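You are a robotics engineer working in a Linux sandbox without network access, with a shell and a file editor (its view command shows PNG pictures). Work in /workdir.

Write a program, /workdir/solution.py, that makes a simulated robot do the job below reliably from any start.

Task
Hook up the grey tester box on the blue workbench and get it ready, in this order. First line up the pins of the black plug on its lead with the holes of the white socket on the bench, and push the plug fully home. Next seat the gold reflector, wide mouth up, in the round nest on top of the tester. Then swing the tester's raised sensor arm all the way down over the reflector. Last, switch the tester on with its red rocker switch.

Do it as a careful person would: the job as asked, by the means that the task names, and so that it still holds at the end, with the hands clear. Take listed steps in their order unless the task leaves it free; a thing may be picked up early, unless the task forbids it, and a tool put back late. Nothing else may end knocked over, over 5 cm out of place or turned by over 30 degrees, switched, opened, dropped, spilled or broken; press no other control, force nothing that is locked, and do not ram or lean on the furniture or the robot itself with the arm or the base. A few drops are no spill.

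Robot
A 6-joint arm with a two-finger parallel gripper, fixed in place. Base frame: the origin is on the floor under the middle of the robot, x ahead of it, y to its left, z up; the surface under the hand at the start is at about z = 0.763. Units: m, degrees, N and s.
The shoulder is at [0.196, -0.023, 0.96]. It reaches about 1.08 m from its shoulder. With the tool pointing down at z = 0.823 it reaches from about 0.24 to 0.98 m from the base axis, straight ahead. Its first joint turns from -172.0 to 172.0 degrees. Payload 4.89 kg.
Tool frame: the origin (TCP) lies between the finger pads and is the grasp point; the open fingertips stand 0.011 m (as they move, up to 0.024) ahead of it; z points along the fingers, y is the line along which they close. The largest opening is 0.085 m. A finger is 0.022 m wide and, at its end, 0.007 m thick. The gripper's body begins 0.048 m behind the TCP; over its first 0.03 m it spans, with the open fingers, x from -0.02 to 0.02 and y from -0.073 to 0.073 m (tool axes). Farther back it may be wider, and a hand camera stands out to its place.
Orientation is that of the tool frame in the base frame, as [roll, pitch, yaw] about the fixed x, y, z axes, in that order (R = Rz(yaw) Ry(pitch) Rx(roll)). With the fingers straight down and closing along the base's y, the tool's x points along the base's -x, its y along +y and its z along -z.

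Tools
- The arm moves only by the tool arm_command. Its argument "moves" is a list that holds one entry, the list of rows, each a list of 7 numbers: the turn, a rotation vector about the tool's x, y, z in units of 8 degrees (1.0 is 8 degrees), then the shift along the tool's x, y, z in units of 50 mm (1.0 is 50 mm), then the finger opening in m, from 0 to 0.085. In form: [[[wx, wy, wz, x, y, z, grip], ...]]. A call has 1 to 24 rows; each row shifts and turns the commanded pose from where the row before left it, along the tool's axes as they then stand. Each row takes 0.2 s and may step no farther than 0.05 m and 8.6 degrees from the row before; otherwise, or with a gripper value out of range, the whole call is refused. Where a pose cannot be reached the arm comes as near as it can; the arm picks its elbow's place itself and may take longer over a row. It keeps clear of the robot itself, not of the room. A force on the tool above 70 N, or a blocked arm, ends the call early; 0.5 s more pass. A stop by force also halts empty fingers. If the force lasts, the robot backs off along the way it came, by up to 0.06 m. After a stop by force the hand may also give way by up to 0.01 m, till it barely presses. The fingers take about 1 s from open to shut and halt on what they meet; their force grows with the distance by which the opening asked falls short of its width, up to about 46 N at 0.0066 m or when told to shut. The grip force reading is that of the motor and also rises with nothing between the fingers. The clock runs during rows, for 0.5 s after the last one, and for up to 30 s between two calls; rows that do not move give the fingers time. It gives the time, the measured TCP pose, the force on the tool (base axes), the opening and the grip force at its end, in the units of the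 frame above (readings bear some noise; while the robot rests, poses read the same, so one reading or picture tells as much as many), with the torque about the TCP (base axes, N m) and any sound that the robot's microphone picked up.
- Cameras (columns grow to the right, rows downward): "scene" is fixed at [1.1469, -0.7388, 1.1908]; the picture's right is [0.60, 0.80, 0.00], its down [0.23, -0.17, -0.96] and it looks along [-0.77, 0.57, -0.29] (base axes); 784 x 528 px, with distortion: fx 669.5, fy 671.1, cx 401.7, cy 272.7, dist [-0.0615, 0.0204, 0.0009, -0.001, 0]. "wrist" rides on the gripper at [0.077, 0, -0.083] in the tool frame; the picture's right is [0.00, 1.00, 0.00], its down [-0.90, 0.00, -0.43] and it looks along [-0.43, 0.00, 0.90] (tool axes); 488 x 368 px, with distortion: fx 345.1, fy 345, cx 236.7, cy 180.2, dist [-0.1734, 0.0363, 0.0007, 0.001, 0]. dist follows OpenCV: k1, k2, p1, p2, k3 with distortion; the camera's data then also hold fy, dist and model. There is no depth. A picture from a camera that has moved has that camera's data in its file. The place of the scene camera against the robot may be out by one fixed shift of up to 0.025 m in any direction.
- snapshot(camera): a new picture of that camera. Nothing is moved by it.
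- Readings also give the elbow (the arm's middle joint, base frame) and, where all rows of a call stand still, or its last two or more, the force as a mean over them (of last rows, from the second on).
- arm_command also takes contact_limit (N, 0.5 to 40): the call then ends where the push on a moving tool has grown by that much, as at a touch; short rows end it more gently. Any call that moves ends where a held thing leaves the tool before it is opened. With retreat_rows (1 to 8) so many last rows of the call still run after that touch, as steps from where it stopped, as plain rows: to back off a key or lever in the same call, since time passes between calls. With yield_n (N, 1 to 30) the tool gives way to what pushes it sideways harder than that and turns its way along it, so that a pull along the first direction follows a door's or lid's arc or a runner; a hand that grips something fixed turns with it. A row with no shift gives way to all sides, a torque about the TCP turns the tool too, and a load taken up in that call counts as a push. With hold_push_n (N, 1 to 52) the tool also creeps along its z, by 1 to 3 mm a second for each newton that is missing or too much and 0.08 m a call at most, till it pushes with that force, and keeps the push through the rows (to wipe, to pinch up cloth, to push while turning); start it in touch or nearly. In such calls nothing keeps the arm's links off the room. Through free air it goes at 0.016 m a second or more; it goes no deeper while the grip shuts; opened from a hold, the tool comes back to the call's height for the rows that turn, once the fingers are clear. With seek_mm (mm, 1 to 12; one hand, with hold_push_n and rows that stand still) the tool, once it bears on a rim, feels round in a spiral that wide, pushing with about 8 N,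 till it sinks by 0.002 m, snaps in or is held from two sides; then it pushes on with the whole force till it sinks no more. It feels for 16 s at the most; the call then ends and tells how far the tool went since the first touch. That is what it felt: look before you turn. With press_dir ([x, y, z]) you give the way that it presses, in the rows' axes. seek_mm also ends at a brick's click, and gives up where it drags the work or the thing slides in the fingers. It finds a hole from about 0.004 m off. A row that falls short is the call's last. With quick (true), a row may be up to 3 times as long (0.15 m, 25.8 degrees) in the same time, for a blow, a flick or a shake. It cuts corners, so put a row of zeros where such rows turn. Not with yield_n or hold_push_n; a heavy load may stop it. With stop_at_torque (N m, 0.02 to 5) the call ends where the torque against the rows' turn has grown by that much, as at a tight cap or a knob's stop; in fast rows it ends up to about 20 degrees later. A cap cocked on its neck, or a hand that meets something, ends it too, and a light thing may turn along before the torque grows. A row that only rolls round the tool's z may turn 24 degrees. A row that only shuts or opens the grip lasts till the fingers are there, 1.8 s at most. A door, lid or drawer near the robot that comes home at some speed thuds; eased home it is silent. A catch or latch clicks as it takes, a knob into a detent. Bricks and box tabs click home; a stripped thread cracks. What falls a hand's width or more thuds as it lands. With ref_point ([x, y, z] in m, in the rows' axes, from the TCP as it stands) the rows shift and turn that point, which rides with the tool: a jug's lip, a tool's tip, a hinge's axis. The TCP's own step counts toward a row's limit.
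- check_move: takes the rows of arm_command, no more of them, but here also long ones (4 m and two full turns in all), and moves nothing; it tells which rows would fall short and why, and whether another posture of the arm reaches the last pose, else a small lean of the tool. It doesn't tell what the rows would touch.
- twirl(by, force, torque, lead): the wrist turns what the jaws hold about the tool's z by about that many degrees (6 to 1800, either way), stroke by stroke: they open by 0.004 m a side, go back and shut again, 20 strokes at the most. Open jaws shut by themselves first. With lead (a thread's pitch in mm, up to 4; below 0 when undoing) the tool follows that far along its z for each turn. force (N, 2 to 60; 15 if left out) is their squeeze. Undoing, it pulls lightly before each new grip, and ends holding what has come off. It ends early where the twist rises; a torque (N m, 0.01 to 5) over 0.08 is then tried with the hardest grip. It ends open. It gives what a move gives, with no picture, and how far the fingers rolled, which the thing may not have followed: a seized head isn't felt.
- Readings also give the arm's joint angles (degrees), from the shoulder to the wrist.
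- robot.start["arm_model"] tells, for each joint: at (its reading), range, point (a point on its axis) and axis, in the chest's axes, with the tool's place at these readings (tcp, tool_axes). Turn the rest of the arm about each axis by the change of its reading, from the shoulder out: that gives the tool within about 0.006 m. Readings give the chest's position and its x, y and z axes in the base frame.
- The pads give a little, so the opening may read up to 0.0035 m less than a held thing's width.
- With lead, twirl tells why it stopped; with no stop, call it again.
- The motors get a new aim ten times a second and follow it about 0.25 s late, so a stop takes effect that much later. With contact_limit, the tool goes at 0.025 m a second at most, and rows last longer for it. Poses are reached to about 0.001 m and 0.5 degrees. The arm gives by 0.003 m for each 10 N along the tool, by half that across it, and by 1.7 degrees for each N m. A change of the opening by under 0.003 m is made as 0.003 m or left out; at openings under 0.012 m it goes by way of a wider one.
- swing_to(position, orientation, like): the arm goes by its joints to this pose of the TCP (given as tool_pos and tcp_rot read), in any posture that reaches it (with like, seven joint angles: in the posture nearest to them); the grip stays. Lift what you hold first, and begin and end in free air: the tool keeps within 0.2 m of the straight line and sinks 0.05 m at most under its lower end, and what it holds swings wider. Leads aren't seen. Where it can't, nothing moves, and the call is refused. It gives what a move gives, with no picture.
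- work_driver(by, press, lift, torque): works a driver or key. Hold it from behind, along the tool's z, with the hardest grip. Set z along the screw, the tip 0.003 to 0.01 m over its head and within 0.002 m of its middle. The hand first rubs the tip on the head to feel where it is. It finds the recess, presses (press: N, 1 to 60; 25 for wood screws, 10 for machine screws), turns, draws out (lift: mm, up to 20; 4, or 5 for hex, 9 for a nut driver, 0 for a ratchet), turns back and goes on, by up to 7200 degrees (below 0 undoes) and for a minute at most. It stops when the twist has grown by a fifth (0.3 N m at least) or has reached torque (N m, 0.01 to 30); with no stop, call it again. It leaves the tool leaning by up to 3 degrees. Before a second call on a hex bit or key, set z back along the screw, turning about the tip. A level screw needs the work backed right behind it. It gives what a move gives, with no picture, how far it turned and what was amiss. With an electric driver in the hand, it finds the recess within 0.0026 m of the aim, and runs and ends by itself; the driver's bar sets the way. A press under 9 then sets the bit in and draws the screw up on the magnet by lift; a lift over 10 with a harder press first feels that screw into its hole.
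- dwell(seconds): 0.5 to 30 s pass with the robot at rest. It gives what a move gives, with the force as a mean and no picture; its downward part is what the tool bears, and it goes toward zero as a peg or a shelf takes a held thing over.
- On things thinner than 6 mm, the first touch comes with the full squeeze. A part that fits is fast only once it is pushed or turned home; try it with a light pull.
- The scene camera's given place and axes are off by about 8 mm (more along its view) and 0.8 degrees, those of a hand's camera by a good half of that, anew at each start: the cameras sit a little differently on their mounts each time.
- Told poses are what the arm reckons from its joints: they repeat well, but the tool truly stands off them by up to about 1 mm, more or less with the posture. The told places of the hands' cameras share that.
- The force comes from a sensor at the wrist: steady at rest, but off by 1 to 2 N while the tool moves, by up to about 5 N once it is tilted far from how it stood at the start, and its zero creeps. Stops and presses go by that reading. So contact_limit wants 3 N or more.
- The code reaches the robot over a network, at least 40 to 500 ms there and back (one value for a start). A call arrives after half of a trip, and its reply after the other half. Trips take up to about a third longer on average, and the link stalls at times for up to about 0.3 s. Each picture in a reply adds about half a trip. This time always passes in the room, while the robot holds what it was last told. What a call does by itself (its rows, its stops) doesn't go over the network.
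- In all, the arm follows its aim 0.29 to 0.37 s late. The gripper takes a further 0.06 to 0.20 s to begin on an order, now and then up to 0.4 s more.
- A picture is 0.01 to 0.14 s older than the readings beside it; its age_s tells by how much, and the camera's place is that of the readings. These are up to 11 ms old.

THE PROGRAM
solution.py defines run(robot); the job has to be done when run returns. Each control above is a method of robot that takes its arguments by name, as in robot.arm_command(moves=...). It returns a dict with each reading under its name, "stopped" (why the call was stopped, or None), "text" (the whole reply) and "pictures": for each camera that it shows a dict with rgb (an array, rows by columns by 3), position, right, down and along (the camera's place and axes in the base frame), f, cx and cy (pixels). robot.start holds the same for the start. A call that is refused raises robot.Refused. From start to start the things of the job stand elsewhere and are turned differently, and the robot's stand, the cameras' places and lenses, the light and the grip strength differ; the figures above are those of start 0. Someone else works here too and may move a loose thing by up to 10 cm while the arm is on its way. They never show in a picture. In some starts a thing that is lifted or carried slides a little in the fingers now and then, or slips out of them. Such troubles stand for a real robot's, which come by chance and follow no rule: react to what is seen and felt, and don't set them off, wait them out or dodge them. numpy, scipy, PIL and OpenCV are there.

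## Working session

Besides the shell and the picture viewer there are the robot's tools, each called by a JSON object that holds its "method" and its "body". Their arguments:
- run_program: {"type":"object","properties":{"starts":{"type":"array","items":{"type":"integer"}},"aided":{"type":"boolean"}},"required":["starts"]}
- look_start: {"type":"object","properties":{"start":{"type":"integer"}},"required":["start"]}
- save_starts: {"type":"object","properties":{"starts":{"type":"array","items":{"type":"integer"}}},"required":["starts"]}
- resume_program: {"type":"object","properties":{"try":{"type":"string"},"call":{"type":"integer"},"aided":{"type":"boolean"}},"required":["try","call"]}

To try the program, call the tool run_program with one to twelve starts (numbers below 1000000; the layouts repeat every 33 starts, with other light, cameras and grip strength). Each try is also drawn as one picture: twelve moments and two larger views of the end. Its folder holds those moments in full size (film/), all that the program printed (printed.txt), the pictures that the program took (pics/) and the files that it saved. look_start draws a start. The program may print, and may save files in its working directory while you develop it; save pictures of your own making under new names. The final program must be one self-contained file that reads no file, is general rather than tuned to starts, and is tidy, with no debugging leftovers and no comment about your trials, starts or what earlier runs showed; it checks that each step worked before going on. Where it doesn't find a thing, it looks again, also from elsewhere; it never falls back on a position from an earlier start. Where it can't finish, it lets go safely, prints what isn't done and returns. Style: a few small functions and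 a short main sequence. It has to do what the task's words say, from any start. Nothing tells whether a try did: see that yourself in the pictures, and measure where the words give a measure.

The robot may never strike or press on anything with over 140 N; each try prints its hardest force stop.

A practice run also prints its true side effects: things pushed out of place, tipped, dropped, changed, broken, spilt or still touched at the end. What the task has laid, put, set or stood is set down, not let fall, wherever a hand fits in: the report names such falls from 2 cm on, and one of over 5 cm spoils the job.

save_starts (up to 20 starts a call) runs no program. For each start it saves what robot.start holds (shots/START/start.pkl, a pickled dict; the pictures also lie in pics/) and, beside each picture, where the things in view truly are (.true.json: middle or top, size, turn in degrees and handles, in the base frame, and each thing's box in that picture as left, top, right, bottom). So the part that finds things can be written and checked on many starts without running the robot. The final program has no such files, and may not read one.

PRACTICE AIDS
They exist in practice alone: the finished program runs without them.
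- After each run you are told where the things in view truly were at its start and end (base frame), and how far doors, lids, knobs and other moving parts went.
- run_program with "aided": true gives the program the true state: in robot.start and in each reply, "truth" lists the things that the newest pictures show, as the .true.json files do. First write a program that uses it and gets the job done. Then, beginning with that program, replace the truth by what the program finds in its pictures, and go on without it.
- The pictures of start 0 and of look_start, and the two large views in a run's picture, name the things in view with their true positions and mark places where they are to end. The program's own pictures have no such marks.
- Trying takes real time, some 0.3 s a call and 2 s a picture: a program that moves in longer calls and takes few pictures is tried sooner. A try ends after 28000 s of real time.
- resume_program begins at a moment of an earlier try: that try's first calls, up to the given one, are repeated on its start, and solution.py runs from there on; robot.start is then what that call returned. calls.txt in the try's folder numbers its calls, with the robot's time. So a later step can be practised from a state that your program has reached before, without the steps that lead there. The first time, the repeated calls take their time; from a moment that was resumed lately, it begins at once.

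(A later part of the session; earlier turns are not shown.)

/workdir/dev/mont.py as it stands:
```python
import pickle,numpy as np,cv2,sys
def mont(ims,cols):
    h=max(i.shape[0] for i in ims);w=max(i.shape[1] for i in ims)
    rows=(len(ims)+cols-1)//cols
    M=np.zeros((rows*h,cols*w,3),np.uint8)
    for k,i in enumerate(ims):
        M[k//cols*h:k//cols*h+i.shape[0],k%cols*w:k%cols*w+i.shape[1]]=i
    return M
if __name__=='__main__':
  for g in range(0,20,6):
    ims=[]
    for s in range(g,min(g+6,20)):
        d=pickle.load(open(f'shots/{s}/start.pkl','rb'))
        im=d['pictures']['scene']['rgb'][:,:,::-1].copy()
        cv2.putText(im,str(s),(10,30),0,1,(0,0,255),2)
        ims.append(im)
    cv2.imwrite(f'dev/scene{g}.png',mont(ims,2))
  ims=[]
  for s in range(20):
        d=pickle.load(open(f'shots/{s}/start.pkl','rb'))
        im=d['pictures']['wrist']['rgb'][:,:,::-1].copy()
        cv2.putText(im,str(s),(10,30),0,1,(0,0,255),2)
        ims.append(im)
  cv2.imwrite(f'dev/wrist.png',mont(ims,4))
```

```bash
cd /workdir/dev; sed -n 420,800p main.py
```

```text
    """The socket's two holes, if they are in view."""
    red = view.at(grid)[..., 0]
    step = grid[1, 0, 0] - grid[0, 0, 0]
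    white = cv2.morphologyEx(np.uint8(red > 1.2), cv2.MORPH_CLOSE, disc(0.006 / step))
    dark = spots(-np.log(red), grid, 0.003, 0.06, cv2.erode(white, disc(0.018 / step)))
    for pair in map(np.array, itertools.combinations(dark, 2)):
        if abs(np.linalg.norm(pair[0] - pair[1]) - 0.019) < 0.0025 and shows_socket(view, pair):
            return pair
    return None


# ---------------------------------------------------------------- outlines

def not_plug(rgb):
    """Low on black and dark grey things, high on the bench and on light ones."""
    return np.maximum((rgb[..., 1] + rgb[..., 2]) / 2 - 0.24 * rgb[..., 0], 0.01)


def yellow(rgb):
    """From -1 on blue and grey things to 1 on gold, whatever the gold mirrors."""
    return np.nan_to_num(np.clip(10 * np.log(rgb[..., 1] / rgb[..., 2]) - 3, -1, 1))


def not_gold(rgb):
    """Low where a line of colours is warmer, lighter or darker than its plain outer end."""
    outer = rgb[:, -3:].mean(1, keepdims=True)
    r, _, b = np.moveaxis(np.log(rgb / outer), -1, 0)
    return -np.clip(np.maximum(r - b, 1.5 * np.abs(r)), 0, 0.55) / 2 * (outer[..., 0] < 2.2 * outer[..., 2])


def outline(view, shape, pose, count=72):
    """Points along the shape's outline as the camera sees it, and their outward normals."""
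    balls, radius = placed(pose, shape[0]) - pose[0], shape[1]
    eye = view.pose[0] - pose[0]
    sight = unit(eye)
    across = unit(np.cross(sight, view.pose[1][:, 0]))
    sides = circle(1.0, count=240) @ np.array([across, np.cross(sight, across), sight])
    spread = (sides @ balls.T + radius) / ((eye - balls) @ sight)
    normals = unit(sides + spread.max(1)[:, None] * sight)
    rim = np.hstack([balls[spread.argmax(1)] + normals * radius, normals])
    rim = np.vstack([rim, rim[:1]])
    along = np.r_[0, np.cumsum(np.linalg.norm(np.diff(rim[:, :3], axis=0), axis=1))]
    even = np.linspace(0, along[-1], count, endpoint=False)
    rim = np.column_stack([np.interp(even, along, column) for column in rim.T])
    return pose[0] + rim[:, :3], unit(rim[:, 3:])


def edge_gaps(view, shade, points, normals, reach):
    """Per point: pixels to the edge along its normal, the edge's weight (NaN if hidden), pixel size."""
    pixel = np.linalg.norm(points.mean(0) - view.pose[0]) / view.focal[0]
    steps = np.arange(-2 * reach - 2, 2 * reach + 3) / 2
    profile = shade(view.at(points[:, None] + normals[:, None] * steps[:, None] * pixel))
    profile = (profile[:, :-2] + profile[:, 1:-1] + profile[:, 2:]) / 3
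    slope, steps = np.nan_to_num(profile[:, 2:] - profile[:, :-2]), steps[2:-2]
    best = np.clip((slope * np.exp(-0.5 * (steps / reach) ** 2)).argmax(1), 1, len(steps) - 2)
    before, top, after = (slope[np.arange(len(best)), best + k] for k in (-1, 0, 1))
    fine = np.clip(0.5 * (after - before) / np.maximum(2 * top - before - after, 1e-6), -1, 1)
    weight = np.where(np.isnan(profile).any(1), np.nan, np.clip(top / 0.05, 0, 1))
    return steps[best] + fine / 2, weight, pixel


def fit(views, shape, shade, guess, slack=(0.02,) * 3 + (60,) * 3, reaches=(6, 5, 4, 3, 3, 2, 2)):
    """The pose near `guess` whose outline lies on the pictures' edges, and the share that does.

    `slack` is how far it may shift along and turn about the guess's axes.
    A seventh unknown takes up the blur that swells or shrinks a whole outline.
    """
    scale = np.kron(np.eye(2), guess[1].T) / np.r_[slack[:3], np.radians(slack[3:])][:, None]
    prior, pose = block_diag(scale.T @ scale, 4.0), guess
    for reach in reaches:
        rows, gaps, weights = [], [], []
        for view in views:
            points, normals = outline(view, shape, pose)
            gap, weight, pixel = edge_gaps(view, shade, points, normals, reach)
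            moved = np.hstack([normals, np.cross(points - pose[0], normals)]) / pixel
            rows.append(np.column_stack([moved, np.ones(len(gap))]))
            gaps.append(gap)
            weights.append(weight)
        rows, gaps, weights = np.vstack(rows), np.concatenate(gaps), np.concatenate(weights)
        strayed = np.r_[pose[0] - guess[0], turn_of(pose[1] @ guess[1].T), 0.0]
        step = np.zeros(7)
        for _ in range(4):
            w = np.nan_to_num(weights) / (1 + ((gaps - rows @ step) / (0.25 * reach)) ** 2)
            step = np.linalg.solve(rows.T @ (rows * w[:, None]) + prior, rows.T @ (w * gaps) - prior @ strayed)
        pose = pose[0] + step[:3], rotation(step[3:6]) @ pose[1]
    hits = weights * np.exp(-0.5 * ((gaps - rows @ step) / (0.25 * reach)) ** 2)
    return pose, np.nansum(hits) / max(np.isfinite(hits).sum(), len(hits) / 3)


def best_fit(views, shape, shade, guesses, **options):
    return max((fit(views, shape, shade, guess, **options) for guess in guesses), key=lambda f: f[1])


def crossing(views, points):
    """The point nearest to the lines of sight, one from each view through its point."""
    across = [np.eye(3) - np.outer(d, d) for d in (unit(p - v.pose[0]) for v, p in zip(views, points))]
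    return np.linalg.solve(sum(across), sum(a @ p for a, p in zip(across, points)))


# ---------------------------------------------------------------- the bench

class Bench:
    """The fixed things, as far as they are found, and the hand's ways among them."""

    def __init__(self, hand):
        self.hand = hand
        self.tester = self.socket = None
        self.arm_angle = None
        self.sightings = []
        self.doubted = np.zeros(3)

    @property
    def top(self):
        return BENCH_ABOUT if self.tester is None else self.tester[0][2] - TESTER_HEIGHT

    @property
    def safe_height(self):
        return self.top + TESTER_HEIGHT + KNOB_TOP + 0.045

    def head(self, angle):
        """The pose under the sensor head, x away from the post; at angle 0 it is over the nest."""
        out = yawed(-angle) @ -POST
        return placed(self.tester, POST + out), self.tester[1] @ yawed(heading(out))

    def at_knob(self, angle):
        """The hand's pose with the sensor arm's knob between the fingers."""
        place, axes = self.head(angle)
        return place + UP * (HEAD_TOP + 0.004 + tip_reach(0.02)), axes @ facing(0)

    def solids(self):
        """The fixed things as (pose, box) pairs."""
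        found = [] if self.socket is None else [(self.socket, SOCKET_BOX), (self.socket, CONDUIT_BOX)]
        if self.tester is not None:
            post = POST + [-0.011, -0.011, 0.0], POST + [0.011, 0.011, HEAD_TOP]
            found += [(self.tester, box) for box in (TESTER_BOX, NEST_BOX, post)]
        if self.arm_angle is not None:
            found += [(self.head(self.arm_angle), box) for box in (
                ((-0.09, -0.008, 0.095), (0.0, 0.008, HEAD_TOP)),
                ((-0.018, -0.018, 0.09), (0.018, 0.018, HEAD_TOP)),
                ((-0.008, -0.008, HEAD_TOP), (0.008, 0.008, KNOB_TOP)))]
        return found

    def room(self, poses, opening):
        """The least distance of the hand, in any of these poses, from the fixed things."""
        points = hand_points(opening)
        points = np.vstack([placed(pose, points) for pose in poses])
        return min([points[:, 2].min() - self.top]
                   + [box_distance(box, local(pose, points)).min() for pose, box in self.solids()])

    def go(self, goal):
        """Take the empty hand to the goal, over the top of things unless the straight way is free."""
        hand, stops = self.hand, [goal]
        far = np.linalg.norm((goal[0] - hand.pose[0])[:2]) > 0.15
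        if far or self.room(path([hand.pose, goal], 0.02), hand.width) < 0.025:
            stops = [in_reach(shifted(pose, UP * max(self.safe_height - pose[0][2], 0)))
                     for pose in (hand.pose, goal)] + [goal]
        if not hand.move(*stops):
            hand.rise(0.03)

    def look(self, target, distance, turn=0.0, lean=0.0):
        """A view of the target, with the wrist turned by `turn` from its middle."""
        self.go(in_reach(self.hand.viewpoint(target, distance, bearing(target) + 180 + turn, lean)))
        return self.hand.view()

    def sweep(self, near, height):
        """Views with a level grid under each: of the place `near`, then ever farther from it."""
        stations = [yawed(angle) @ [radius, 0.0, 0.0] + SHOULDER
                    for radius in (0.42, 0.63, 0.84) for angle in np.arange(-90, 46, 14 / radius)]
        stations.sort(key=lambda s: np.linalg.norm((s - near)[:2]))
        for target, turn in [(near, 0)] + [(s, 0) for s in stations] + [(near, 90), (near, -90)]:
            target = np.r_[target[:2], self.top + height]
            yield self.look(target, 0.42, turn), level_grid(target, 0.33, 0.0015)

    def calibrate(self):
        """Adjust the camera's mount, the tester and the socket to their sightings; tell whether they agree."""
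        things = [name for name in ("tester", "socket") if getattr(self, name) is not None]

        def misses(x):
            self.hand.mount[:] = x[:6]
            for name, (*place, yaw) in zip(things, x[6:].reshape(-1, 4)):
                setattr(self, name, (np.array(place), yawed(yaw)))
            seen = [view.project(placed(getattr(self, name), mark)) - pixel
                    for view, name, mark, pixel in self.sightings]
            return np.r_[np.ravel(seen) / 0.3, x[:3] / 0.01, x[3:6] / 0.008]

        start = [np.r_[place, heading(axes[:, 0])] for place, axes in (getattr(self, n) for n in things)]
        x = least_squares(misses, np.concatenate([self.hand.mount, *start]), x_scale="jac").x
        x = least_squares(misses, x, x_scale="jac", loss="cauchy", f_scale=1.5).x
        pixels = 0.3 * np.abs(misses(x)[:-6]).reshape(-1, 2)
        names = np.array([name for _, name, _, _ in self.sightings])
        return all(np.median(pixels[names == name]) < 0.4 for name in things)


def watched_place(robot):
    """The place at bench height that the scene camera is aimed at, brought within easy reach."""
    eye, axes = View(robot.start["pictures"]["scene"], np.zeros(6)).pose
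    sight = axes @ [0.0, 0.25, 1.0]
    place = eye + sight * (BENCH_ABOUT - eye[2]) / min(sight[2], -0.2)
    place[:2] = unit(place[:2]) * np.clip(np.linalg.norm(place[:2]), 0.5, 0.75)
    return place


def measure_tester(bench):
    """Sight the tester's marks from three sides; tell whether they bear it out."""
    middle = placed(bench.tester, [0.06, -0.01, 0.0])
    views = [bench.look(middle, 0.33, turn) for turn in (80, -10, -100)]
    bench.sightings = []
    for view in views:
        for mark, found in zip(TESTER_MARKS, tester_marks(view, level_grid(middle, 0.12, 0.001))):
            near = [p for p in found if np.linalg.norm(local(bench.tester, p) - mark) < 0.028]
            bench.sightings += [(view, "tester", mark, view.project(p)) for p in near[:1]]
    return (len(bench.sightings) >= 7 and bench.calibrate()
            and sum(shows_tester(view, bench.tester) for view in views) > 1)


def find_tester(bench):
    for view, grid in bench.sweep(watched_place(bench.hand.robot), TESTER_HEIGHT):
        bench.tester = tester_in(view, grid)
        if bench.tester is not None and measure_tester(bench):
            bench.arm_angle = sensor_arm_angle(bench)
            return
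        bench.tester, bench.hand.mount[:] = None, 0
    raise Unfinished("the tester was not found")


def sensor_arm_angle(bench):
    """The angle at which the sensor head's outline matches two new pictures best."""
    views = [bench.look(placed(bench.tester, POST + [-0.04, 0.02, HEAD_TOP]), 0.3, turn) for turn in (-60, 40)]

    def contrast(angle):
        total = 0.0
        for view in views:
            points, normals = outline(view, HEAD, bench.head(angle), 36)
            inner, outer = view.at(np.array([points - normals * 0.0015, points + normals * 0.0015]))[..., 1]
            total += np.nansum(np.clip(np.log(outer / inner), -0.3, 0.3))
        return total
    angles = np.arange(-6, 140, 0.5)
    return angles[ndimage.gaussian_filter1d([contrast(a) for a in angles], 1.5).argmax()]


def measure_socket(bench):
    """Sight the socket's holes from three sides and close by; tell whether they bear it out."""
    middle, along = bench.socket[0], bench.socket[1][:, 0]
    count = len(bench.sightings)
    for turn, lean in ((-110, 0), (-25, -20), (65, 0)):
        view = bench.look(middle, 0.18, turn, lean)
        holes = holes_in(view, level_grid(middle, 0.05, 0.0004))
        if holes is not None:
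            for mark, hole in zip(SOCKET_HOLES, sorted(holes, key=lambda p: -p @ along)):
                bench.sightings.append((view, "socket", mark, view.project(hole)))
    return len(bench.sightings) >= count + 4 and bench.calibrate()


def find_socket(bench):
    """Find the socket; its x points away from the tester."""
    known = list(bench.sightings)
    for view, grid in bench.sweep(placed(bench.tester, LEAD_OUTLET + [0.2, 0, 0]), -SOCKET_BOX[0][2]):
        holes = holes_in(view, grid)
        if holes is None:
            continue
        middle, along = holes.mean(0), holes[0] - holes[1]
        bench.socket = middle, yawed(heading(along * (along @ (middle - bench.tester[0]))))
        if measure_socket(bench):
            return
        bench.socket, bench.sightings = None, list(known)
        bench.calibrate()
    raise Unfinished("the socket was not found")


# ---------------------------------------------------------------- loose things

def find_loose(bench, near, height, blobs_in, pose_in):
    """Sweep for a loose thing and measure it from three sides: its pose and those views."""
    rejected = []
    bench.hand.grip(OPEN)
    for view, grid in bench.sweep(near, height):
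        for hint in sorted(blobs_in(bench, view, grid)[:3], key=lambda p: np.linalg.norm(p - near)):
            if sum(np.linalg.norm(hint - r) < 0.03 for r in rejected) > 1:
                continue
            views = [bench.look(hint, 0.31, turn) for turn in (80, 0, -80)]
            seen = [blobs_in(bench, v, level_grid(hint, 0.08, 0.001)) for v in views]
            middles = [min(s, key=lambda p: np.linalg.norm(p - hint)) for s in seen if s]
            if len(middles) > 1:
                pose = pose_in(bench, views, crossing([v for v, s in zip(views, seen) if s], middles))
                if pose is not None:
                    return pose, views
            rejected.append(hint)
    return None, None


def pick(bench, shape, shade, pose, grip, opening, squeeze):
    """Take hold of the thing; tell whether the fingers have shut on it.

    A thing that seems to have moved is left, unless it has been measured again in the same place.
    """
    hand = bench.hand
    hand.grip(opening)
    bench.go(backed(grip, 0.055))
    seen, score = fit([hand.view()], shape, shade, pose, slack=(0.002,) * 3 + (2,) * 3, reaches=(6, 4, 3, 3))
    moved = score < 0.4 or np.linalg.norm(seen[0] - pose[0]) > 0.005
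    if moved and np.linalg.norm(pose[0] - bench.doubted) > 0.004:
        bench.doubted = pose[0]
        return False
    hand.move(grip, step=0.005, contact_limit=6)
    if np.linalg.norm(hand.pose[0] - grip[0]) > 0.004:
        hand.let_go(opening)
        return False
    hand.grip(squeeze)
    return True


def set_down(bench):
    """Lower whatever is in the fingers until it rests on something."""
    hand = bench.hand
    if hand.width > hand.opening + 0.003:
        hand.feel(UP * min(bench.top + 0.025 - hand.pose[0][2], 0), 4)


def slid(hand, held, x, z, turn):
    """The held thing's pose after a slide along the pads and a turn between them."""
    place = placed(hand.pose, local(hand.pose, held[0]) * [1, 0, 1] + [x, 0, z])
    return place, rotation(hand.pose[1][:, 1] * np.radians(turn)) @ held[1]


# ---------------------------------------------------------------- the plug

def plug_blobs(bench, view, grid):
    """Dark blobs of the plug's size, off the tester and within its lead's length."""
    r, g, b = np.moveaxis(view.at(grid), -1, 0)
    tester = view.cover([placed(pose, box_points(box))
                         for pose, box in bench.solids() if pose is not bench.socket])
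    tester = cv2.remap(np.uint8(tester), np.float32(view.project(grid)), None, cv2.INTER_NEAREST)
    dark = (g < 0.45) | ((g < 0.95) & (blurred(r / (g + b), 1.0) > 0.565))
    found = blobs(dark & (r < 0.8 * (g + b)) & (tester == 0), grid, 0.021)
    return [p for p in found if np.linalg.norm(local(bench.tester, p) - LEAD_OUTLET) < LEAD_LENGTH]


def lead_seen(views, pose):
    """How plainly a dark lead leaves the plug along its -x."""
    stub = placed(pose, [[(-x, y, 0.0) for x in np.arange(0.02, 0.034, 0.002)] for y in (-0.007, 0, 0.007)])
    lines = [not_plug(view.at(stub)) for view in views]
    return np.nansum([np.clip(np.log(np.minimum(s[0], s[2]) / s[1]), -0.1, 0.3) for s in lines])


def plug_pose(bench, views, middle):
    """The plug's pose, if a block of its size shows here; the lead tells which way round it is."""
    leans = [np.zeros(3), *circle(0.45, count=4)]
    guesses = [(middle, yawed(yaw) @ rotation(lean)) for yaw in range(0, 90, 18) for lean in leans]
    (place, axes), _ = best_fit(views, PLUG, not_plug, guesses)
    turned = [(place, axes @ turn) for turn in Rotation.create_group("O").as_matrix()]
    fits = [fit(views, PLUG, not_plug, pose, reaches=(3, 2, 2)) for pose in turned if tilt(pose[1]) < 60]
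    pose, score = max(fits, key=lambda f: f[1] + 0.05 * lead_seen(views, f[0]))
    return pose if score > 0.5 and 0.01 < pose[0][2] - bench.top < 0.12 else None


def lead_winding(bench, plug, views):
    """How far the lead turns left on its way from the tester to the plug, found by following it."""
    outlet = placed(bench.tester, LEAD_OUTLET)
    point, back = placed(plug, [-PLUG_HALF[0], 0, 0]), heading(-plug[1][:, 0])
    start = back
    for _ in range(18):
        point[2] = max(point[2] - 0.002, bench.top + 0.006)
        bends = np.arange(-28, 29, 4)
        ahead = np.array([point + np.outer([0.006, 0.010, 0.014], yawed(back + b)[:, 0]) for b in bends])
        shades = np.nan_to_num([not_plug(view.at(ahead)) for view in views], nan=0.7)
        back += bends[(shades.mean((0, 2)) + 0.0005 * np.abs(bends)).argmin()]
        point = point + 0.008 * yawed(back)[:, 0]
    back += wrapped(heading(outlet - point) - back)
    back += wrapped(heading(-bench.tester[1][:, 0]) - back)
    return start - back


def plug_way(bench, plug, winding):
    """Stops to the plug, at its sides, above it and over the socket: with room, unwinding the lead."""
    unwind = wrapped(heading(bench.socket[1][:, 0]) - heading(plug[1][:, 0]) + winding) - winding
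    options = []
    for side, lean, depth, share in itertools.product(
            (0, 180), (0, -15, 15), (0.009, 0.014, 0.019), (0, 0.2, 0.4)):
        grip = placed(plug, [0, 0, depth]), righted(plug[1], share) @ facing(side, lean)
        goal = placed(bench.socket, [0, 0, 0.058 + depth]), bench.socket[1] @ facing(side, lean)
        stops = [backed(grip, 0.05), grip, shifted(grip, UP * max(goal[0][2] - grip[0][2], 0.02)), goal]
```

```bash
cd /workdir/dev; sed -n 800,1140p main.py
```

```text
        stops = [backed(grip, 0.05), grip, shifted(grip, UP * max(goal[0][2] - grip[0][2], 0.02)), goal]
        cost = (4000 * max(0.004 - bench.room(path(stops, 0.01), PLUG_OPENING), 0)
                + 20 * (abs(spin_between(grip, goal) - unwind) > 180) + strain(grip) + strain(goal)
                + 1.5 * share * tilt(plug[1]) + 0.4 * abs(lean) + 100 * depth + side / 360)
        options.append((cost, stops))
    return bench.hand.cheapest(options)


def holds_plug(hand):
    return 0.031 < hand.width < 0.039


def plug_in_hand(hand, expected):
    """The held plug's pose, allowing for a slide in the fingers, and how well it matches."""
    guesses = [slid(hand, expected, *x) for x in itertools.product(
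        (0, -0.007, 0.007), (0, 0.007, 0.014), (0, -15, 15, -30, 30))]
    return best_fit([hand.view()], PLUG, not_plug, guesses, slack=(0.01, 0.001, 0.01, 0.5, 15, 1),
                    reaches=(14, 10, 8, 6, 4, 3, 3, 3))


def insert_plug(bench, plug):
    """Line the held plug's pins up with the holes, feel them in and push."""
    hand, above = bench.hand, shifted(bench.socket, UP * 0.008 - PIN_TIPS)
    hand.sounds = ""
    for _ in range(3):
        plug, score = plug_in_hand(hand, plug)
        start = hand.pose
        if score < 0.6 or not hand.move(carried(start, plug, above), step=0.006):
            return
        hand.feel(-UP * 0.018, 5)
        if not holds_plug(hand):
            return
        hand.push(48, seek_mm=5)
        tips = local(bench.socket, placed(carried(plug, start, hand.pose), PIN_TIPS))
        if tips[2] < -0.004 or not holds_plug(hand):
            return
        hand.rise(0.02)
        plug = carried(plug, start, hand.pose)


def bring_plug(bench, plug, views):
    """Carry the plug to the socket and insert it; one that is gripped askew is only stood upright."""
    hand = bench.hand
    _, grip, *stops = plug_way(bench, plug, lead_winding(bench, plug, views))
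    if not pick(bench, PLUG, not_plug, plug, grip, PLUG_OPENING, 0.0):
        return False
    start = hand.pose
    if hand.width > 0.039:
        hand.move(carried(start, plug, (plug[0] + UP * 0.02, righted(plug[1]))), step=0.004)
    arrived = holds_plug(hand) and hand.move(*stops, step=0.02) and holds_plug(hand)
    if arrived:
        squared = rotation(np.cross(plug[1][:, 1], grip[1][:, 1]) * np.sign(plug[1][:, 1] @ grip[1][:, 1]))
        insert_plug(bench, carried((plug[0], squared @ plug[1]), start, hand.pose))
    if "sank" not in (hand.reading["stopped"] or ""):
        set_down(bench)
    hand.let_go(0.055)
    return arrived


def plug_gap(bench):
    """The gap under a plug that is seen standing with its pins in the holes, else None."""
    home = shifted(bench.socket, UP * PLUG_HALF[2])
    bench.hand.grip(OPEN)
    views = [bench.look(home[0], 0.2, turn, -15) for turn in (-60, 30)]
    guesses = [shifted(home, UP * z) for z in np.arange(0, 0.018, 0.004)]
    plug, score = best_fit(views, PLUG, not_plug, guesses, slack=(0.003, 0.003, 0.01, 5, 5, 3))
    tips, gap = local(bench.socket, placed(plug, PIN_TIPS)), plug[0][2] - home[0][2]
    askew = np.degrees(np.linalg.norm(turn_of(home[1].T @ plug[1])))
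    return gap if score > 0.55 and np.linalg.norm(tips[:2]) < 0.003 and tips[2] < -0.003 and askew < 10 else None


def press_plug_home(bench):
    """Press on the plug's back if it has not snapped in or a gap is seen; tell whether it is home."""
    hand = bench.hand
    for presses in range(4):
        gap = plug_gap(bench)
        if gap is None:
            return False
        if gap < 0.001 and (presses or "snap" in hand.sounds):
            return True
        hand.grip(0.0)
        over = gap + 2 * PLUG_HALF[2] + tip_reach(0.0) + 0.01
        bench.go((bench.socket[0] + UP * over, bench.socket[1] @ facing(0)))
        hand.feel(-UP * 0.02, 5)
        hand.push(52)
        hand.rise(0.08)
    return False


def plug_in(bench):
    """Find, bring and insert the plug until it is seen fully home."""
    near = (placed(bench.tester, LEAD_OUTLET) + bench.socket[0]) / 2
    for _ in range(TRIES):
        plug, views = find_loose(bench, near, 0.033, plug_blobs, plug_pose)
        if plug is None:
            raise Unfinished("the plug was not found")
        arrived = bring_plug(bench, plug, views)
        near = bench.hand.pose[0]
        if arrived and press_plug_home(bench):
            return
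    raise Unfinished("the plug did not go home")


# ---------------------------------------------------------------- the reflector

def gold_blobs(bench, view, grid):
    """Yellow blobs of the reflector's size that the arm can reach."""
    return [p for p in blobs(yellow(view.at(grid)) > 0, grid, 0.034) if np.linalg.norm(p - SHOULDER) < 0.87]


def reflector_pose(bench, views, middle):
    """The reflector's pose, if it shows here: upright, on its side or on its mouth."""
    leans = [np.zeros(3), *circle(0.55, count=6), *circle(1.0, count=12), np.array([np.pi, 0, 0])]
    guesses = [(middle + rotation(lean) @ UP * out - UP * 0.008, rotation(lean))
               for lean in leans for out in (-0.008, 0.006, 0.02)]
    pose, score = best_fit(views, BOWL, not_gold, guesses, reaches=(10, 8, 6, 4, 3, 3, 3))
    if placed(pose, REFLECTOR_FOOT)[2] < bench.top - 0.02:
        pose, score = fit(views, BOWL, not_gold, (pose[0], pose[1] * [1, -1, -1]))
    return pose if score > 0.5 and -0.005 < pose[0][2] - bench.top < 0.12 else None


def reflector_in_hand(hand, expected):
    """The pose near the expected one whose bowl covers the gold in the picture best."""
    view = hand.view()
    gold = yellow(view.rgb)

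    def pose_at(x):
        place, axes = slid(hand, expected, 0.004 * x[0], 0.004 * x[1], 10 * x[2])
        return place, rotation(np.cross(hand.pose[1][:, 1], axes[:, 2]) * 0.07 * x[3]) @ axes

    def misfit(x):
        bowl, mouth, hole = (view.cover([placed(pose_at(x), ring)]) for ring in (BOWL[0], MOUTH, FOOT_HOLE))
        return 60 * x @ x - gold[bowl & ~(mouth & hole)].sum()

    x = min(map(np.array, itertools.product(range(-2, 3), range(-1, 5), range(-5, 6), [0])), key=misfit)
    x = minimize(misfit, x, method="Nelder-Mead", options=dict(initial_simplex=x + 0.7 * np.eye(5, 4))).x
    return pose_at(x)


def over_nest(bench, reflector):
    """The pose in which the tool has most room while its reflector hangs upright over the nest."""
    mouth = bench.tester[0] + UP * (NEST_BOX[1][2] + 0.015) - REFLECTOR_FOOT
    options = []
    for turn in range(0, 360, 15):
        pose = carried(bench.hand.pose, reflector, (mouth, yawed(turn) @ righted(reflector[1])))
        stops = [pose, shifted(pose, -UP * 0.028), backed(pose, 0.06)]
        options.append((1000 * max(0.02 - bench.room(stops, OPEN), 0) + strain(stops[-1])
                        - bench.head(0)[1][:, 0] @ pose[1][:, 0], stops))
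    return bench.hand.cheapest(options)[0]


def reflector_grip(bench, reflector):
    """A grip across the rim that has room, with the tool as upright as may be before and after."""
    axes = reflector[1] @ yawed(heading(UP @ reflector[1]))
    if tilt(axes) < 8:
        axes = bench.head(0)[1]
    options = []
    for turn, lean in itertools.product(range(0, 360, 30), (0, -20, 20, -35, 35, 48, 58)):
        tool = axes @ facing(turn, lean)
        grip = reflector[0] + tool[:, 2] * 0.006, tool
        stops = [backed(grip, 0.06), grip]
        options.append((4000 * max(0.008 - bench.room(path(stops, 0.02), OPEN), 0) + strain(grip)
                        + ((lean - 3) ** 2 + (180 - tilt(tool)) ** 2) / 200 + abs(wrapped(turn)) / 360, stops))
    return bench.hand.cheapest(options)[1]


def way_to(bench, goal):
    """Stops that lift the hand and take it to the goal round the sensor arm."""
    start = bench.hand.pose
    lifted = np.r_[start[0][:2], max(goal[0][2], start[0][2] + 0.025)], start[1]
    options = []
    for via in [0.5 * (lifted[0] - goal[0]), *circle(0.15, count=12), *circle(0.3, count=12)]:
        stops = [lifted, shifted(goal, via), goal]
        length = np.linalg.norm(goal[0] + via - lifted[0]) + np.linalg.norm(via)
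        options.append((length + 50 * max(0.025 - bench.room(path(stops, 0.03), OPEN), 0), stops))
    return bench.hand.cheapest(options)


def holds_reflector(hand):
    return 0.0685 < hand.width < 0.079


def lower_reflector(bench, reflector):
    """Bring the held reflector's foot over the nest and down into it."""
    hand = bench.hand
    for _ in range(3):
        start, reflector = hand.pose, reflector_in_hand(hand, reflector)
        hand.move(over_nest(bench, reflector), step=0.006)
        if holds_reflector(hand):
            hand.feel(-UP * 0.036, 4)
        foot = local(bench.tester, placed(carried(reflector, start, hand.pose), REFLECTOR_FOOT))
        if foot[2] < 0.005 or not holds_reflector(hand):
            return
        hand.rise(0.028 - foot[2])
        reflector = carried(reflector, start, hand.pose)
    set_down(bench)


def bring_reflector(bench, reflector):
    """Carry the reflector to the nest and set it in; tell whether it got there."""
    hand = bench.hand
    if not pick(bench, BOWL, not_gold, reflector, reflector_grip(bench, reflector), OPEN, 0.066):
        return False
    start = hand.pose
    arrived = holds_reflector(hand) and hand.move(*way_to(bench, over_nest(bench, reflector)), step=0.02)
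    if arrived:
        lower_reflector(bench, carried(reflector, start, hand.pose))
    else:
        set_down(bench)
    hand.let_go(OPEN)
    return arrived


def lay_on_side(bench, reflector):
    """Take a reflector that stands on its mouth by the rim and roll it over the rim's edge."""
    options = []
    for turn in range(0, 360, 20):
        tool = facing(turn, -20)
        grip = reflector[0] - tool @ [0.011, 0.0, tip_reach(0.073)], tool
        edge = reflector[0] + yawed(turn) @ [-0.037, 0.0, 0.0]
        roll = [carried(grip, (edge, tool), (edge + UP * 0.002, facing(turn, lean)))
                for lean in range(-10, 71, 10)]
        stops = [backed(grip, 0.06), grip, *roll, backed(roll[-1], 0.06)]
        options.append((4000 * max(0.008 - bench.room(stops, OPEN), 0) + abs(wrist_angle(grip)) / 360, stops))
    _, grip, *roll, _ = bench.hand.cheapest(options)
    if pick(bench, BOWL, not_gold, reflector, grip, OPEN, 0.064):
        bench.hand.move(*roll, contact_limit=15)
        bench.hand.let_go(OPEN)


def reflector_seated(bench):
    """Whether the reflector's rim is seen where it lies when the foot is down in the nest."""
    home = shifted(bench.tester, -REFLECTOR_FOOT)
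    views = [bench.look(home[0], 0.3, turn) for turn in (80, 0, -80)]
    (place, axes), score = fit(views, BOWL, not_gold, home, slack=(0.001,) * 3 + (1,) * 3, reaches=(3, 3))
    return score > 0.45 and np.linalg.norm(place - home[0]) < 0.004 and tilt(axes) < 6


def seat_reflector(bench):
    """Find and bring the reflector until it is seen mouth up in the nest."""
    near = 0.6 * bench.tester[0] + 0.4 * SHOULDER
    for _ in range(TRIES):
        reflector, _ = find_loose(bench, near, -REFLECTOR_FOOT[2], gold_blobs, reflector_pose)
        if reflector is None:
            raise Unfinished("the gold reflector was not found")
        if tilt(reflector[1]) > 110:
            lay_on_side(bench, reflector)
            near = reflector[0]
            continue
        arrived = bring_reflector(bench, reflector)
        near = bench.hand.pose[0]
        if arrived and reflector_seated(bench):
            return
    raise Unfinished("the reflector is not seated")


# ---------------------------------------------------------------- the sensor arm and the switch

def lead_knob(bench, force):
    """With the knob loosely between the fingers, lead it round and push it to its stop."""
    hand = bench.hand
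    for _ in range(TRIES):
        out = local(bench.tester, hand.pose[0]) - POST
        angle = wrapped(heading(-POST) - heading(out))
        if angle > 6:
            hand.move(*[bench.at_knob(a) for a in np.arange(angle, 1, -3)])
        else:
            hand.move(*[bench.at_knob(a) for a in np.arange(angle, -9, -1.5)], contact_limit=force)
        if angle <= 6 and not hand.lost:
            return


def swing_sensor_arm(bench):
    """Take the sensor arm round by its knob, harder each time, until it is seen at its stop."""
    hand = bench.hand
    for force in (12, 22, 35):
        hand.grip(0.04)
        knob = bench.at_knob(bench.arm_angle)
        bench.go(shifted(knob, UP * 0.04))
        if not hand.feel(knob[0] - hand.pose[0], 6):
            hand.grip(0.022)
            lead_knob(bench, force)
        hand.let_go(0.04)
        hand.grip(OPEN)
        bench.arm_angle = sensor_arm_angle(bench)
        if bench.arm_angle < 2:
            return
    raise Unfinished("the sensor arm is not at its stop")


def display_lit(bench):
    """Whether bright figures stand out on the tester's display."""
    glass = placed(bench.tester, box_points(DISPLAY_BOX, 0.0005))
    bench.go(bench.hand.viewpoint(glass.mean(0), 0.28, heading(-bench.tester[1][:, 0]), 10))
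    dark, bright = np.nanpercentile(bench.hand.view().at(glass[:, None])[..., 1], [15, 92])
    return bright - dark > 0.25


def press_rocker(hand):
    """Press ever harder, until the rocker has tipped and gives no more."""
    hand.feel(-UP * 0.02, 3)
    heights = [hand.pose[0][2]]
    for force in (10, 16, 24, 32, 40):
        hand.feel(-UP * 0.02, force)
        heights.append(hand.pose[0][2])
        if heights[0] - heights[-1] > 0.002 and heights[-2] - heights[-1] < 0.0008:
            return


def switch_on(bench):
    """Press the raised end of the rocker until the display is seen lit."""
    hand = bench.hand
    for _ in range(3):
        hand.grip(0.0)
        bench.go((placed(bench.tester, ROCKER_ON_END + UP * (tip_reach(0.0) + 0.012)),
                  bench.tester[1] @ facing(180)))
        press_rocker(hand)
        hand.rise(0.06)
        if display_lit(bench):
            return
    raise Unfinished("the tester's display did not light up")


# ---------------------------------------------------------------- the job

def give_up(bench, steps, why):
    print(f"Stopped: {why}. Not done:", ", ".join(step.__name__.replace("_", " ") for step in steps))
    set_down(bench)
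    bench.hand.let_go(OPEN)


def run(robot):
    bench = Bench(Hand(robot))
    steps = [find_tester, find_socket, plug_in, seat_reflector, swing_sensor_arm, switch_on]
    for done, step in enumerate(steps):
        try:
            step(bench)
        except (Unfinished, robot.Refused, np.linalg.LinAlgError) as why:
            return give_up(bench, steps[done:], why)
```

```bash
cd /workdir/dev; cat ../runs/024_start83/dbg.txt | cut -c1-250 | head -120; ls ../runs/024_start83; grep -n "^7[3-6]" ../runs/024_start83/calls.txt | cut -c1-300
```

```text
 16 measure_tester True
 20 sensor_arm_angle 119.5000
 28 measure_socket True
 28 find_socket found [ 0.6187 -0.4416  0.7963] [ 0.8659 -0.0667  0.7936] 119.5 [-4.48 -2.96 -1.65 -0.66 -2.97 -1.64] 48.94 48.95
 37 best_fit [ 0.7468 -0.1735  0.7846] yaw 68.2 tilt 0.5 0.9148
 37 plug_pose [ 0.7468 -0.1735  0.7846] yaw 68.2 tilt 0.5
 43 pick True width 0.0360
 45 best_fit [ 0.866  -0.0674  0.8498] yaw 49.0 tilt 1.9 0.9474
 55 best_fit [ 0.8657 -0.0669  0.8085] yaw 49.5 tilt 0.9 0.8212
 55 plug_gap -0.0001
 55 press_plug_home True
 64 best_fit [ 0.5348 -0.18    0.7971] yaw 28.5 tilt 1.4 0.9151
 64 reflector_pose [ 0.5348 -0.18    0.7971] yaw 28.5 tilt 1.4
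 71 pick True width 0.0745
 75   #75 stopped in row 11: the force on the tool passed its limit at 91 N (the readings are from after the stop); the 
 87 best_fit [ 0.5187 -0.3338  0.7976] yaw -10.7 tilt 1.7 0.9179
 87 reflector_pose [ 0.5187 -0.3338  0.7976] yaw -10.7 tilt 1.7
 94 pick True width 0.0734
114 reflector_seated True
130 sensor_arm_angle 0.0000
138 display_lit True
calls.txt
dbg.txt
film
film.png
log.pkl
pics
printed.txt
solution.py
73:73 156.6 s check_move
74:74 162.3 s arm_command
75:75 165.3 s arm_command
76:76 166.7 s arm_command
```

```bash
cd /workdir/dev; cat replay.py trace.py wrap.py; ls ../runs/024_start83/film ../runs/024_start83/pics | head -80
```

```text
"""helpers to rebuild Hand/Bench from a run log"""
import pickle,glob,re,numpy as np,cv2,sys
sys.path.insert(0,'/workdir/dev')
from main import *
from mont import mont
np.set_printoptions(precision=1,suppress=True,linewidth=200)
def u8(a): return np.clip(np.nan_to_num(a),0,255).astype(np.uint8)
class Run:
    def __init__(s,run,start):
        s.d=glob.glob(f'/workdir/runs/{run:03d}_start{start}')[0]; s.L=pickle.load(open(s.d+'/log.pkl','rb'))
        s.start=s.L[0][2]; s.hand=Hand(s); s.bench=Bench(s.hand)
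        line=[l for l in open(s.d+'/dbg.txt') if 'found [' in l]; line=[l[l.index('found'):] for l in line]
        if line:
            x=[float(v) for v in re.findall(r'-?\d+\.?\d*(?:e-?\d+)?',line[0])]
            s.hand.mount[:]=np.array(x[7:13])/1000; t,k=np.array(x[:3]),np.array(x[3:6])
            yt,yk=x[13:15] if len(x)>13 else [heading(k-t)-heading([0.445,0.059])]*2
            s.bench.tester=t,yawed(yt); s.bench.socket=k,yawed(yk); s.bench.arm_angle=x[6]
    def snapshot(s,camera): return s.L[s.k][2]
    def view(s,k):
        s.k=k; s.hand.reading=[r for t,a,r in s.L[:k] if 'tool_pos' in r][-1]; return s.hand.view()
    def bgr(s,k): return list(s.L[k][2]['pictures'].values())[0]['rgb'][:,:,::-1].copy()
    def snaps(s): return [k for k,(t,a,r) in enumerate(s.L) if t=='snapshot']
def crop(R,k,shape,pose,W=70,S=3.0,n=36,extra=()):
    v=R.view(k); c=v.project(pose[0] if shape is None else placed(pose,shape[0]).mean(0)); x,y=int(c[0]),int(c[1])
    A=np.array([[S,0,-(x-W)*S],[0,S,-(y-W)*S]],float)
    im=cv2.warpAffine(R.bgr(k),A,(int(2*W*S),int(2*W*S)),flags=cv2.INTER_CUBIC)
    for ps,col in [(pose,(0,0,255))]+[(e,(0,255,0)) for e in extra]:
        if shape is None: continue
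        p,_=outline(v,shape,ps,n)
        for q in v.project(p): cv2.circle(im,tuple(np.int32(np.round(A@[*q,1]))),1,col,-1)
    cv2.putText(im,f'{R.d.split("/")[-1]} {k}',(5,20),0,0.6,(255,0,255),2)
    return im

def _trace():
    import functools
    def short(x):
        if isinstance(x, tuple) and len(x) == 2 and getattr(x[1], "shape", None) == (3, 3):
            return "%s yaw %.1f tilt %.1f" % (np.round(x[0], 4), heading(x[1][:, 0]), tilt(x[1]))
        if isinstance(x, tuple): return " ".join(short(y) for y in x)
        return "%.4f" % x if isinstance(x, (float, np.floating)) else str(x)
    def wrap(name, after=None):
        f = globals()[name]
        @functools.wraps(f)
        def g(*a, **k):
            r = f(*a, **k)
            print(name, after(a, r) if after else short(r))
            return r
        globals()[name] = g
    for n in "measure_tester measure_socket sensor_arm_angle best_fit plug_pose reflector_pose plug_gap reflector_seated display_lit press_plug_home".split(): wrap(n)
    wrap("pick", lambda a, r: "%s width %.4f" % (r, a[0].hand.width))
    wrap("find_socket", lambda a, r: "found %s %s %s %s %.2f %.2f" % (np.round(a[0].tester[0], 4), np.round(a[0].socket[0], 4), a[0].arm_angle, np.round(a[0].hand.mount * 1000, 2), heading(a[0].tester[1][:, 0]), heading(a[0].socket[1][:, 0])))
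_trace()


_run = run
def run(robot):
    import pickle
    log = [("start", {}, robot.start)]
    class Proxy:
        start = robot.start; Refused = robot.Refused
        def __getattr__(self, name):
            def call(**k):
                r = getattr(robot, name)(**k); log.append((name, k, r))
                if r.get("stopped") and "as much as was asked" not in r["stopped"] and "sank and bears" not in r["stopped"]: print("  #%d %s" % (len(log) - 1, r["stopped"][:110]))
                if "out of reach" in r.get("text",""): print("  #%d %s" % (len(log) - 1, r["text"][r["text"].index("out of reach")+40:][:100].splitlines()[0]))
                if r.get("heard") and r["heard"]!="snap": print("  #%d heard %s" % (len(log) - 1, r["heard"]))
                return r
            return call
    import sys, builtins
    globals()["print"] = lambda *a: builtins.print("%3d" % (len(log) - 1), *a)
    out = sys.stdout; sys.stdout = open("dbg.txt", "w")
    try: _run(Proxy())
    finally:
        sys.stdout.close(); sys.stdout = out
        pickle.dump(log, open("log.pkl", "wb"))
../runs/024_start83/film:
00_0s.png
01_22s.png
02_46s.png
03_61s.png
04_84s.png
05_112s.png
06_134s.png
07_157s.png
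08_188s.png
09_212s.png
10_254s.png
11_296s.png

../runs/024_start83/pics:
000_scene.json
000_scene.png
000_wrist.json
000_wrist.png
002_wrist.json
002_wrist.png
005_wrist.json
005_wrist.png
007_wrist.json
007_wrist.png
010_wrist.json
010_wrist.png
012_wrist.json
012_wrist.png
015_wrist.json
015_wrist.png
017_wrist.json
017_wrist.png
020_wrist.json
020_wrist.png
022_wrist.json
022_wrist.png
025_wrist.json
025_wrist.png
027_wrist.json
027_wrist.png
030_wrist.json
030_wrist.png
032_wrist.json
032_wrist.png
035_wrist.json
035_wrist.png
039_wrist.json
039_wrist.png
041_wrist.json
041_wrist.png
044_wrist.json
044_wrist.png
046_wrist.json
046_wrist.png
051_wrist.json
051_wrist.png
057_wrist.json
057_wrist.png
067_wrist.json
067_wrist.png
070_wrist.json
070_wrist.png
074_wrist.json
074_wrist.png
076_wrist.json
076_wrist.png
079_wrist.json
079_wrist.png
081_wrist.json
081_wrist.png
088_wrist.json
088_wrist.png
103_wrist.json
103_wrist.png
105_wrist.json
105_wrist.png
107_wrist.json
107_wrist.png
110_wrist.json
```

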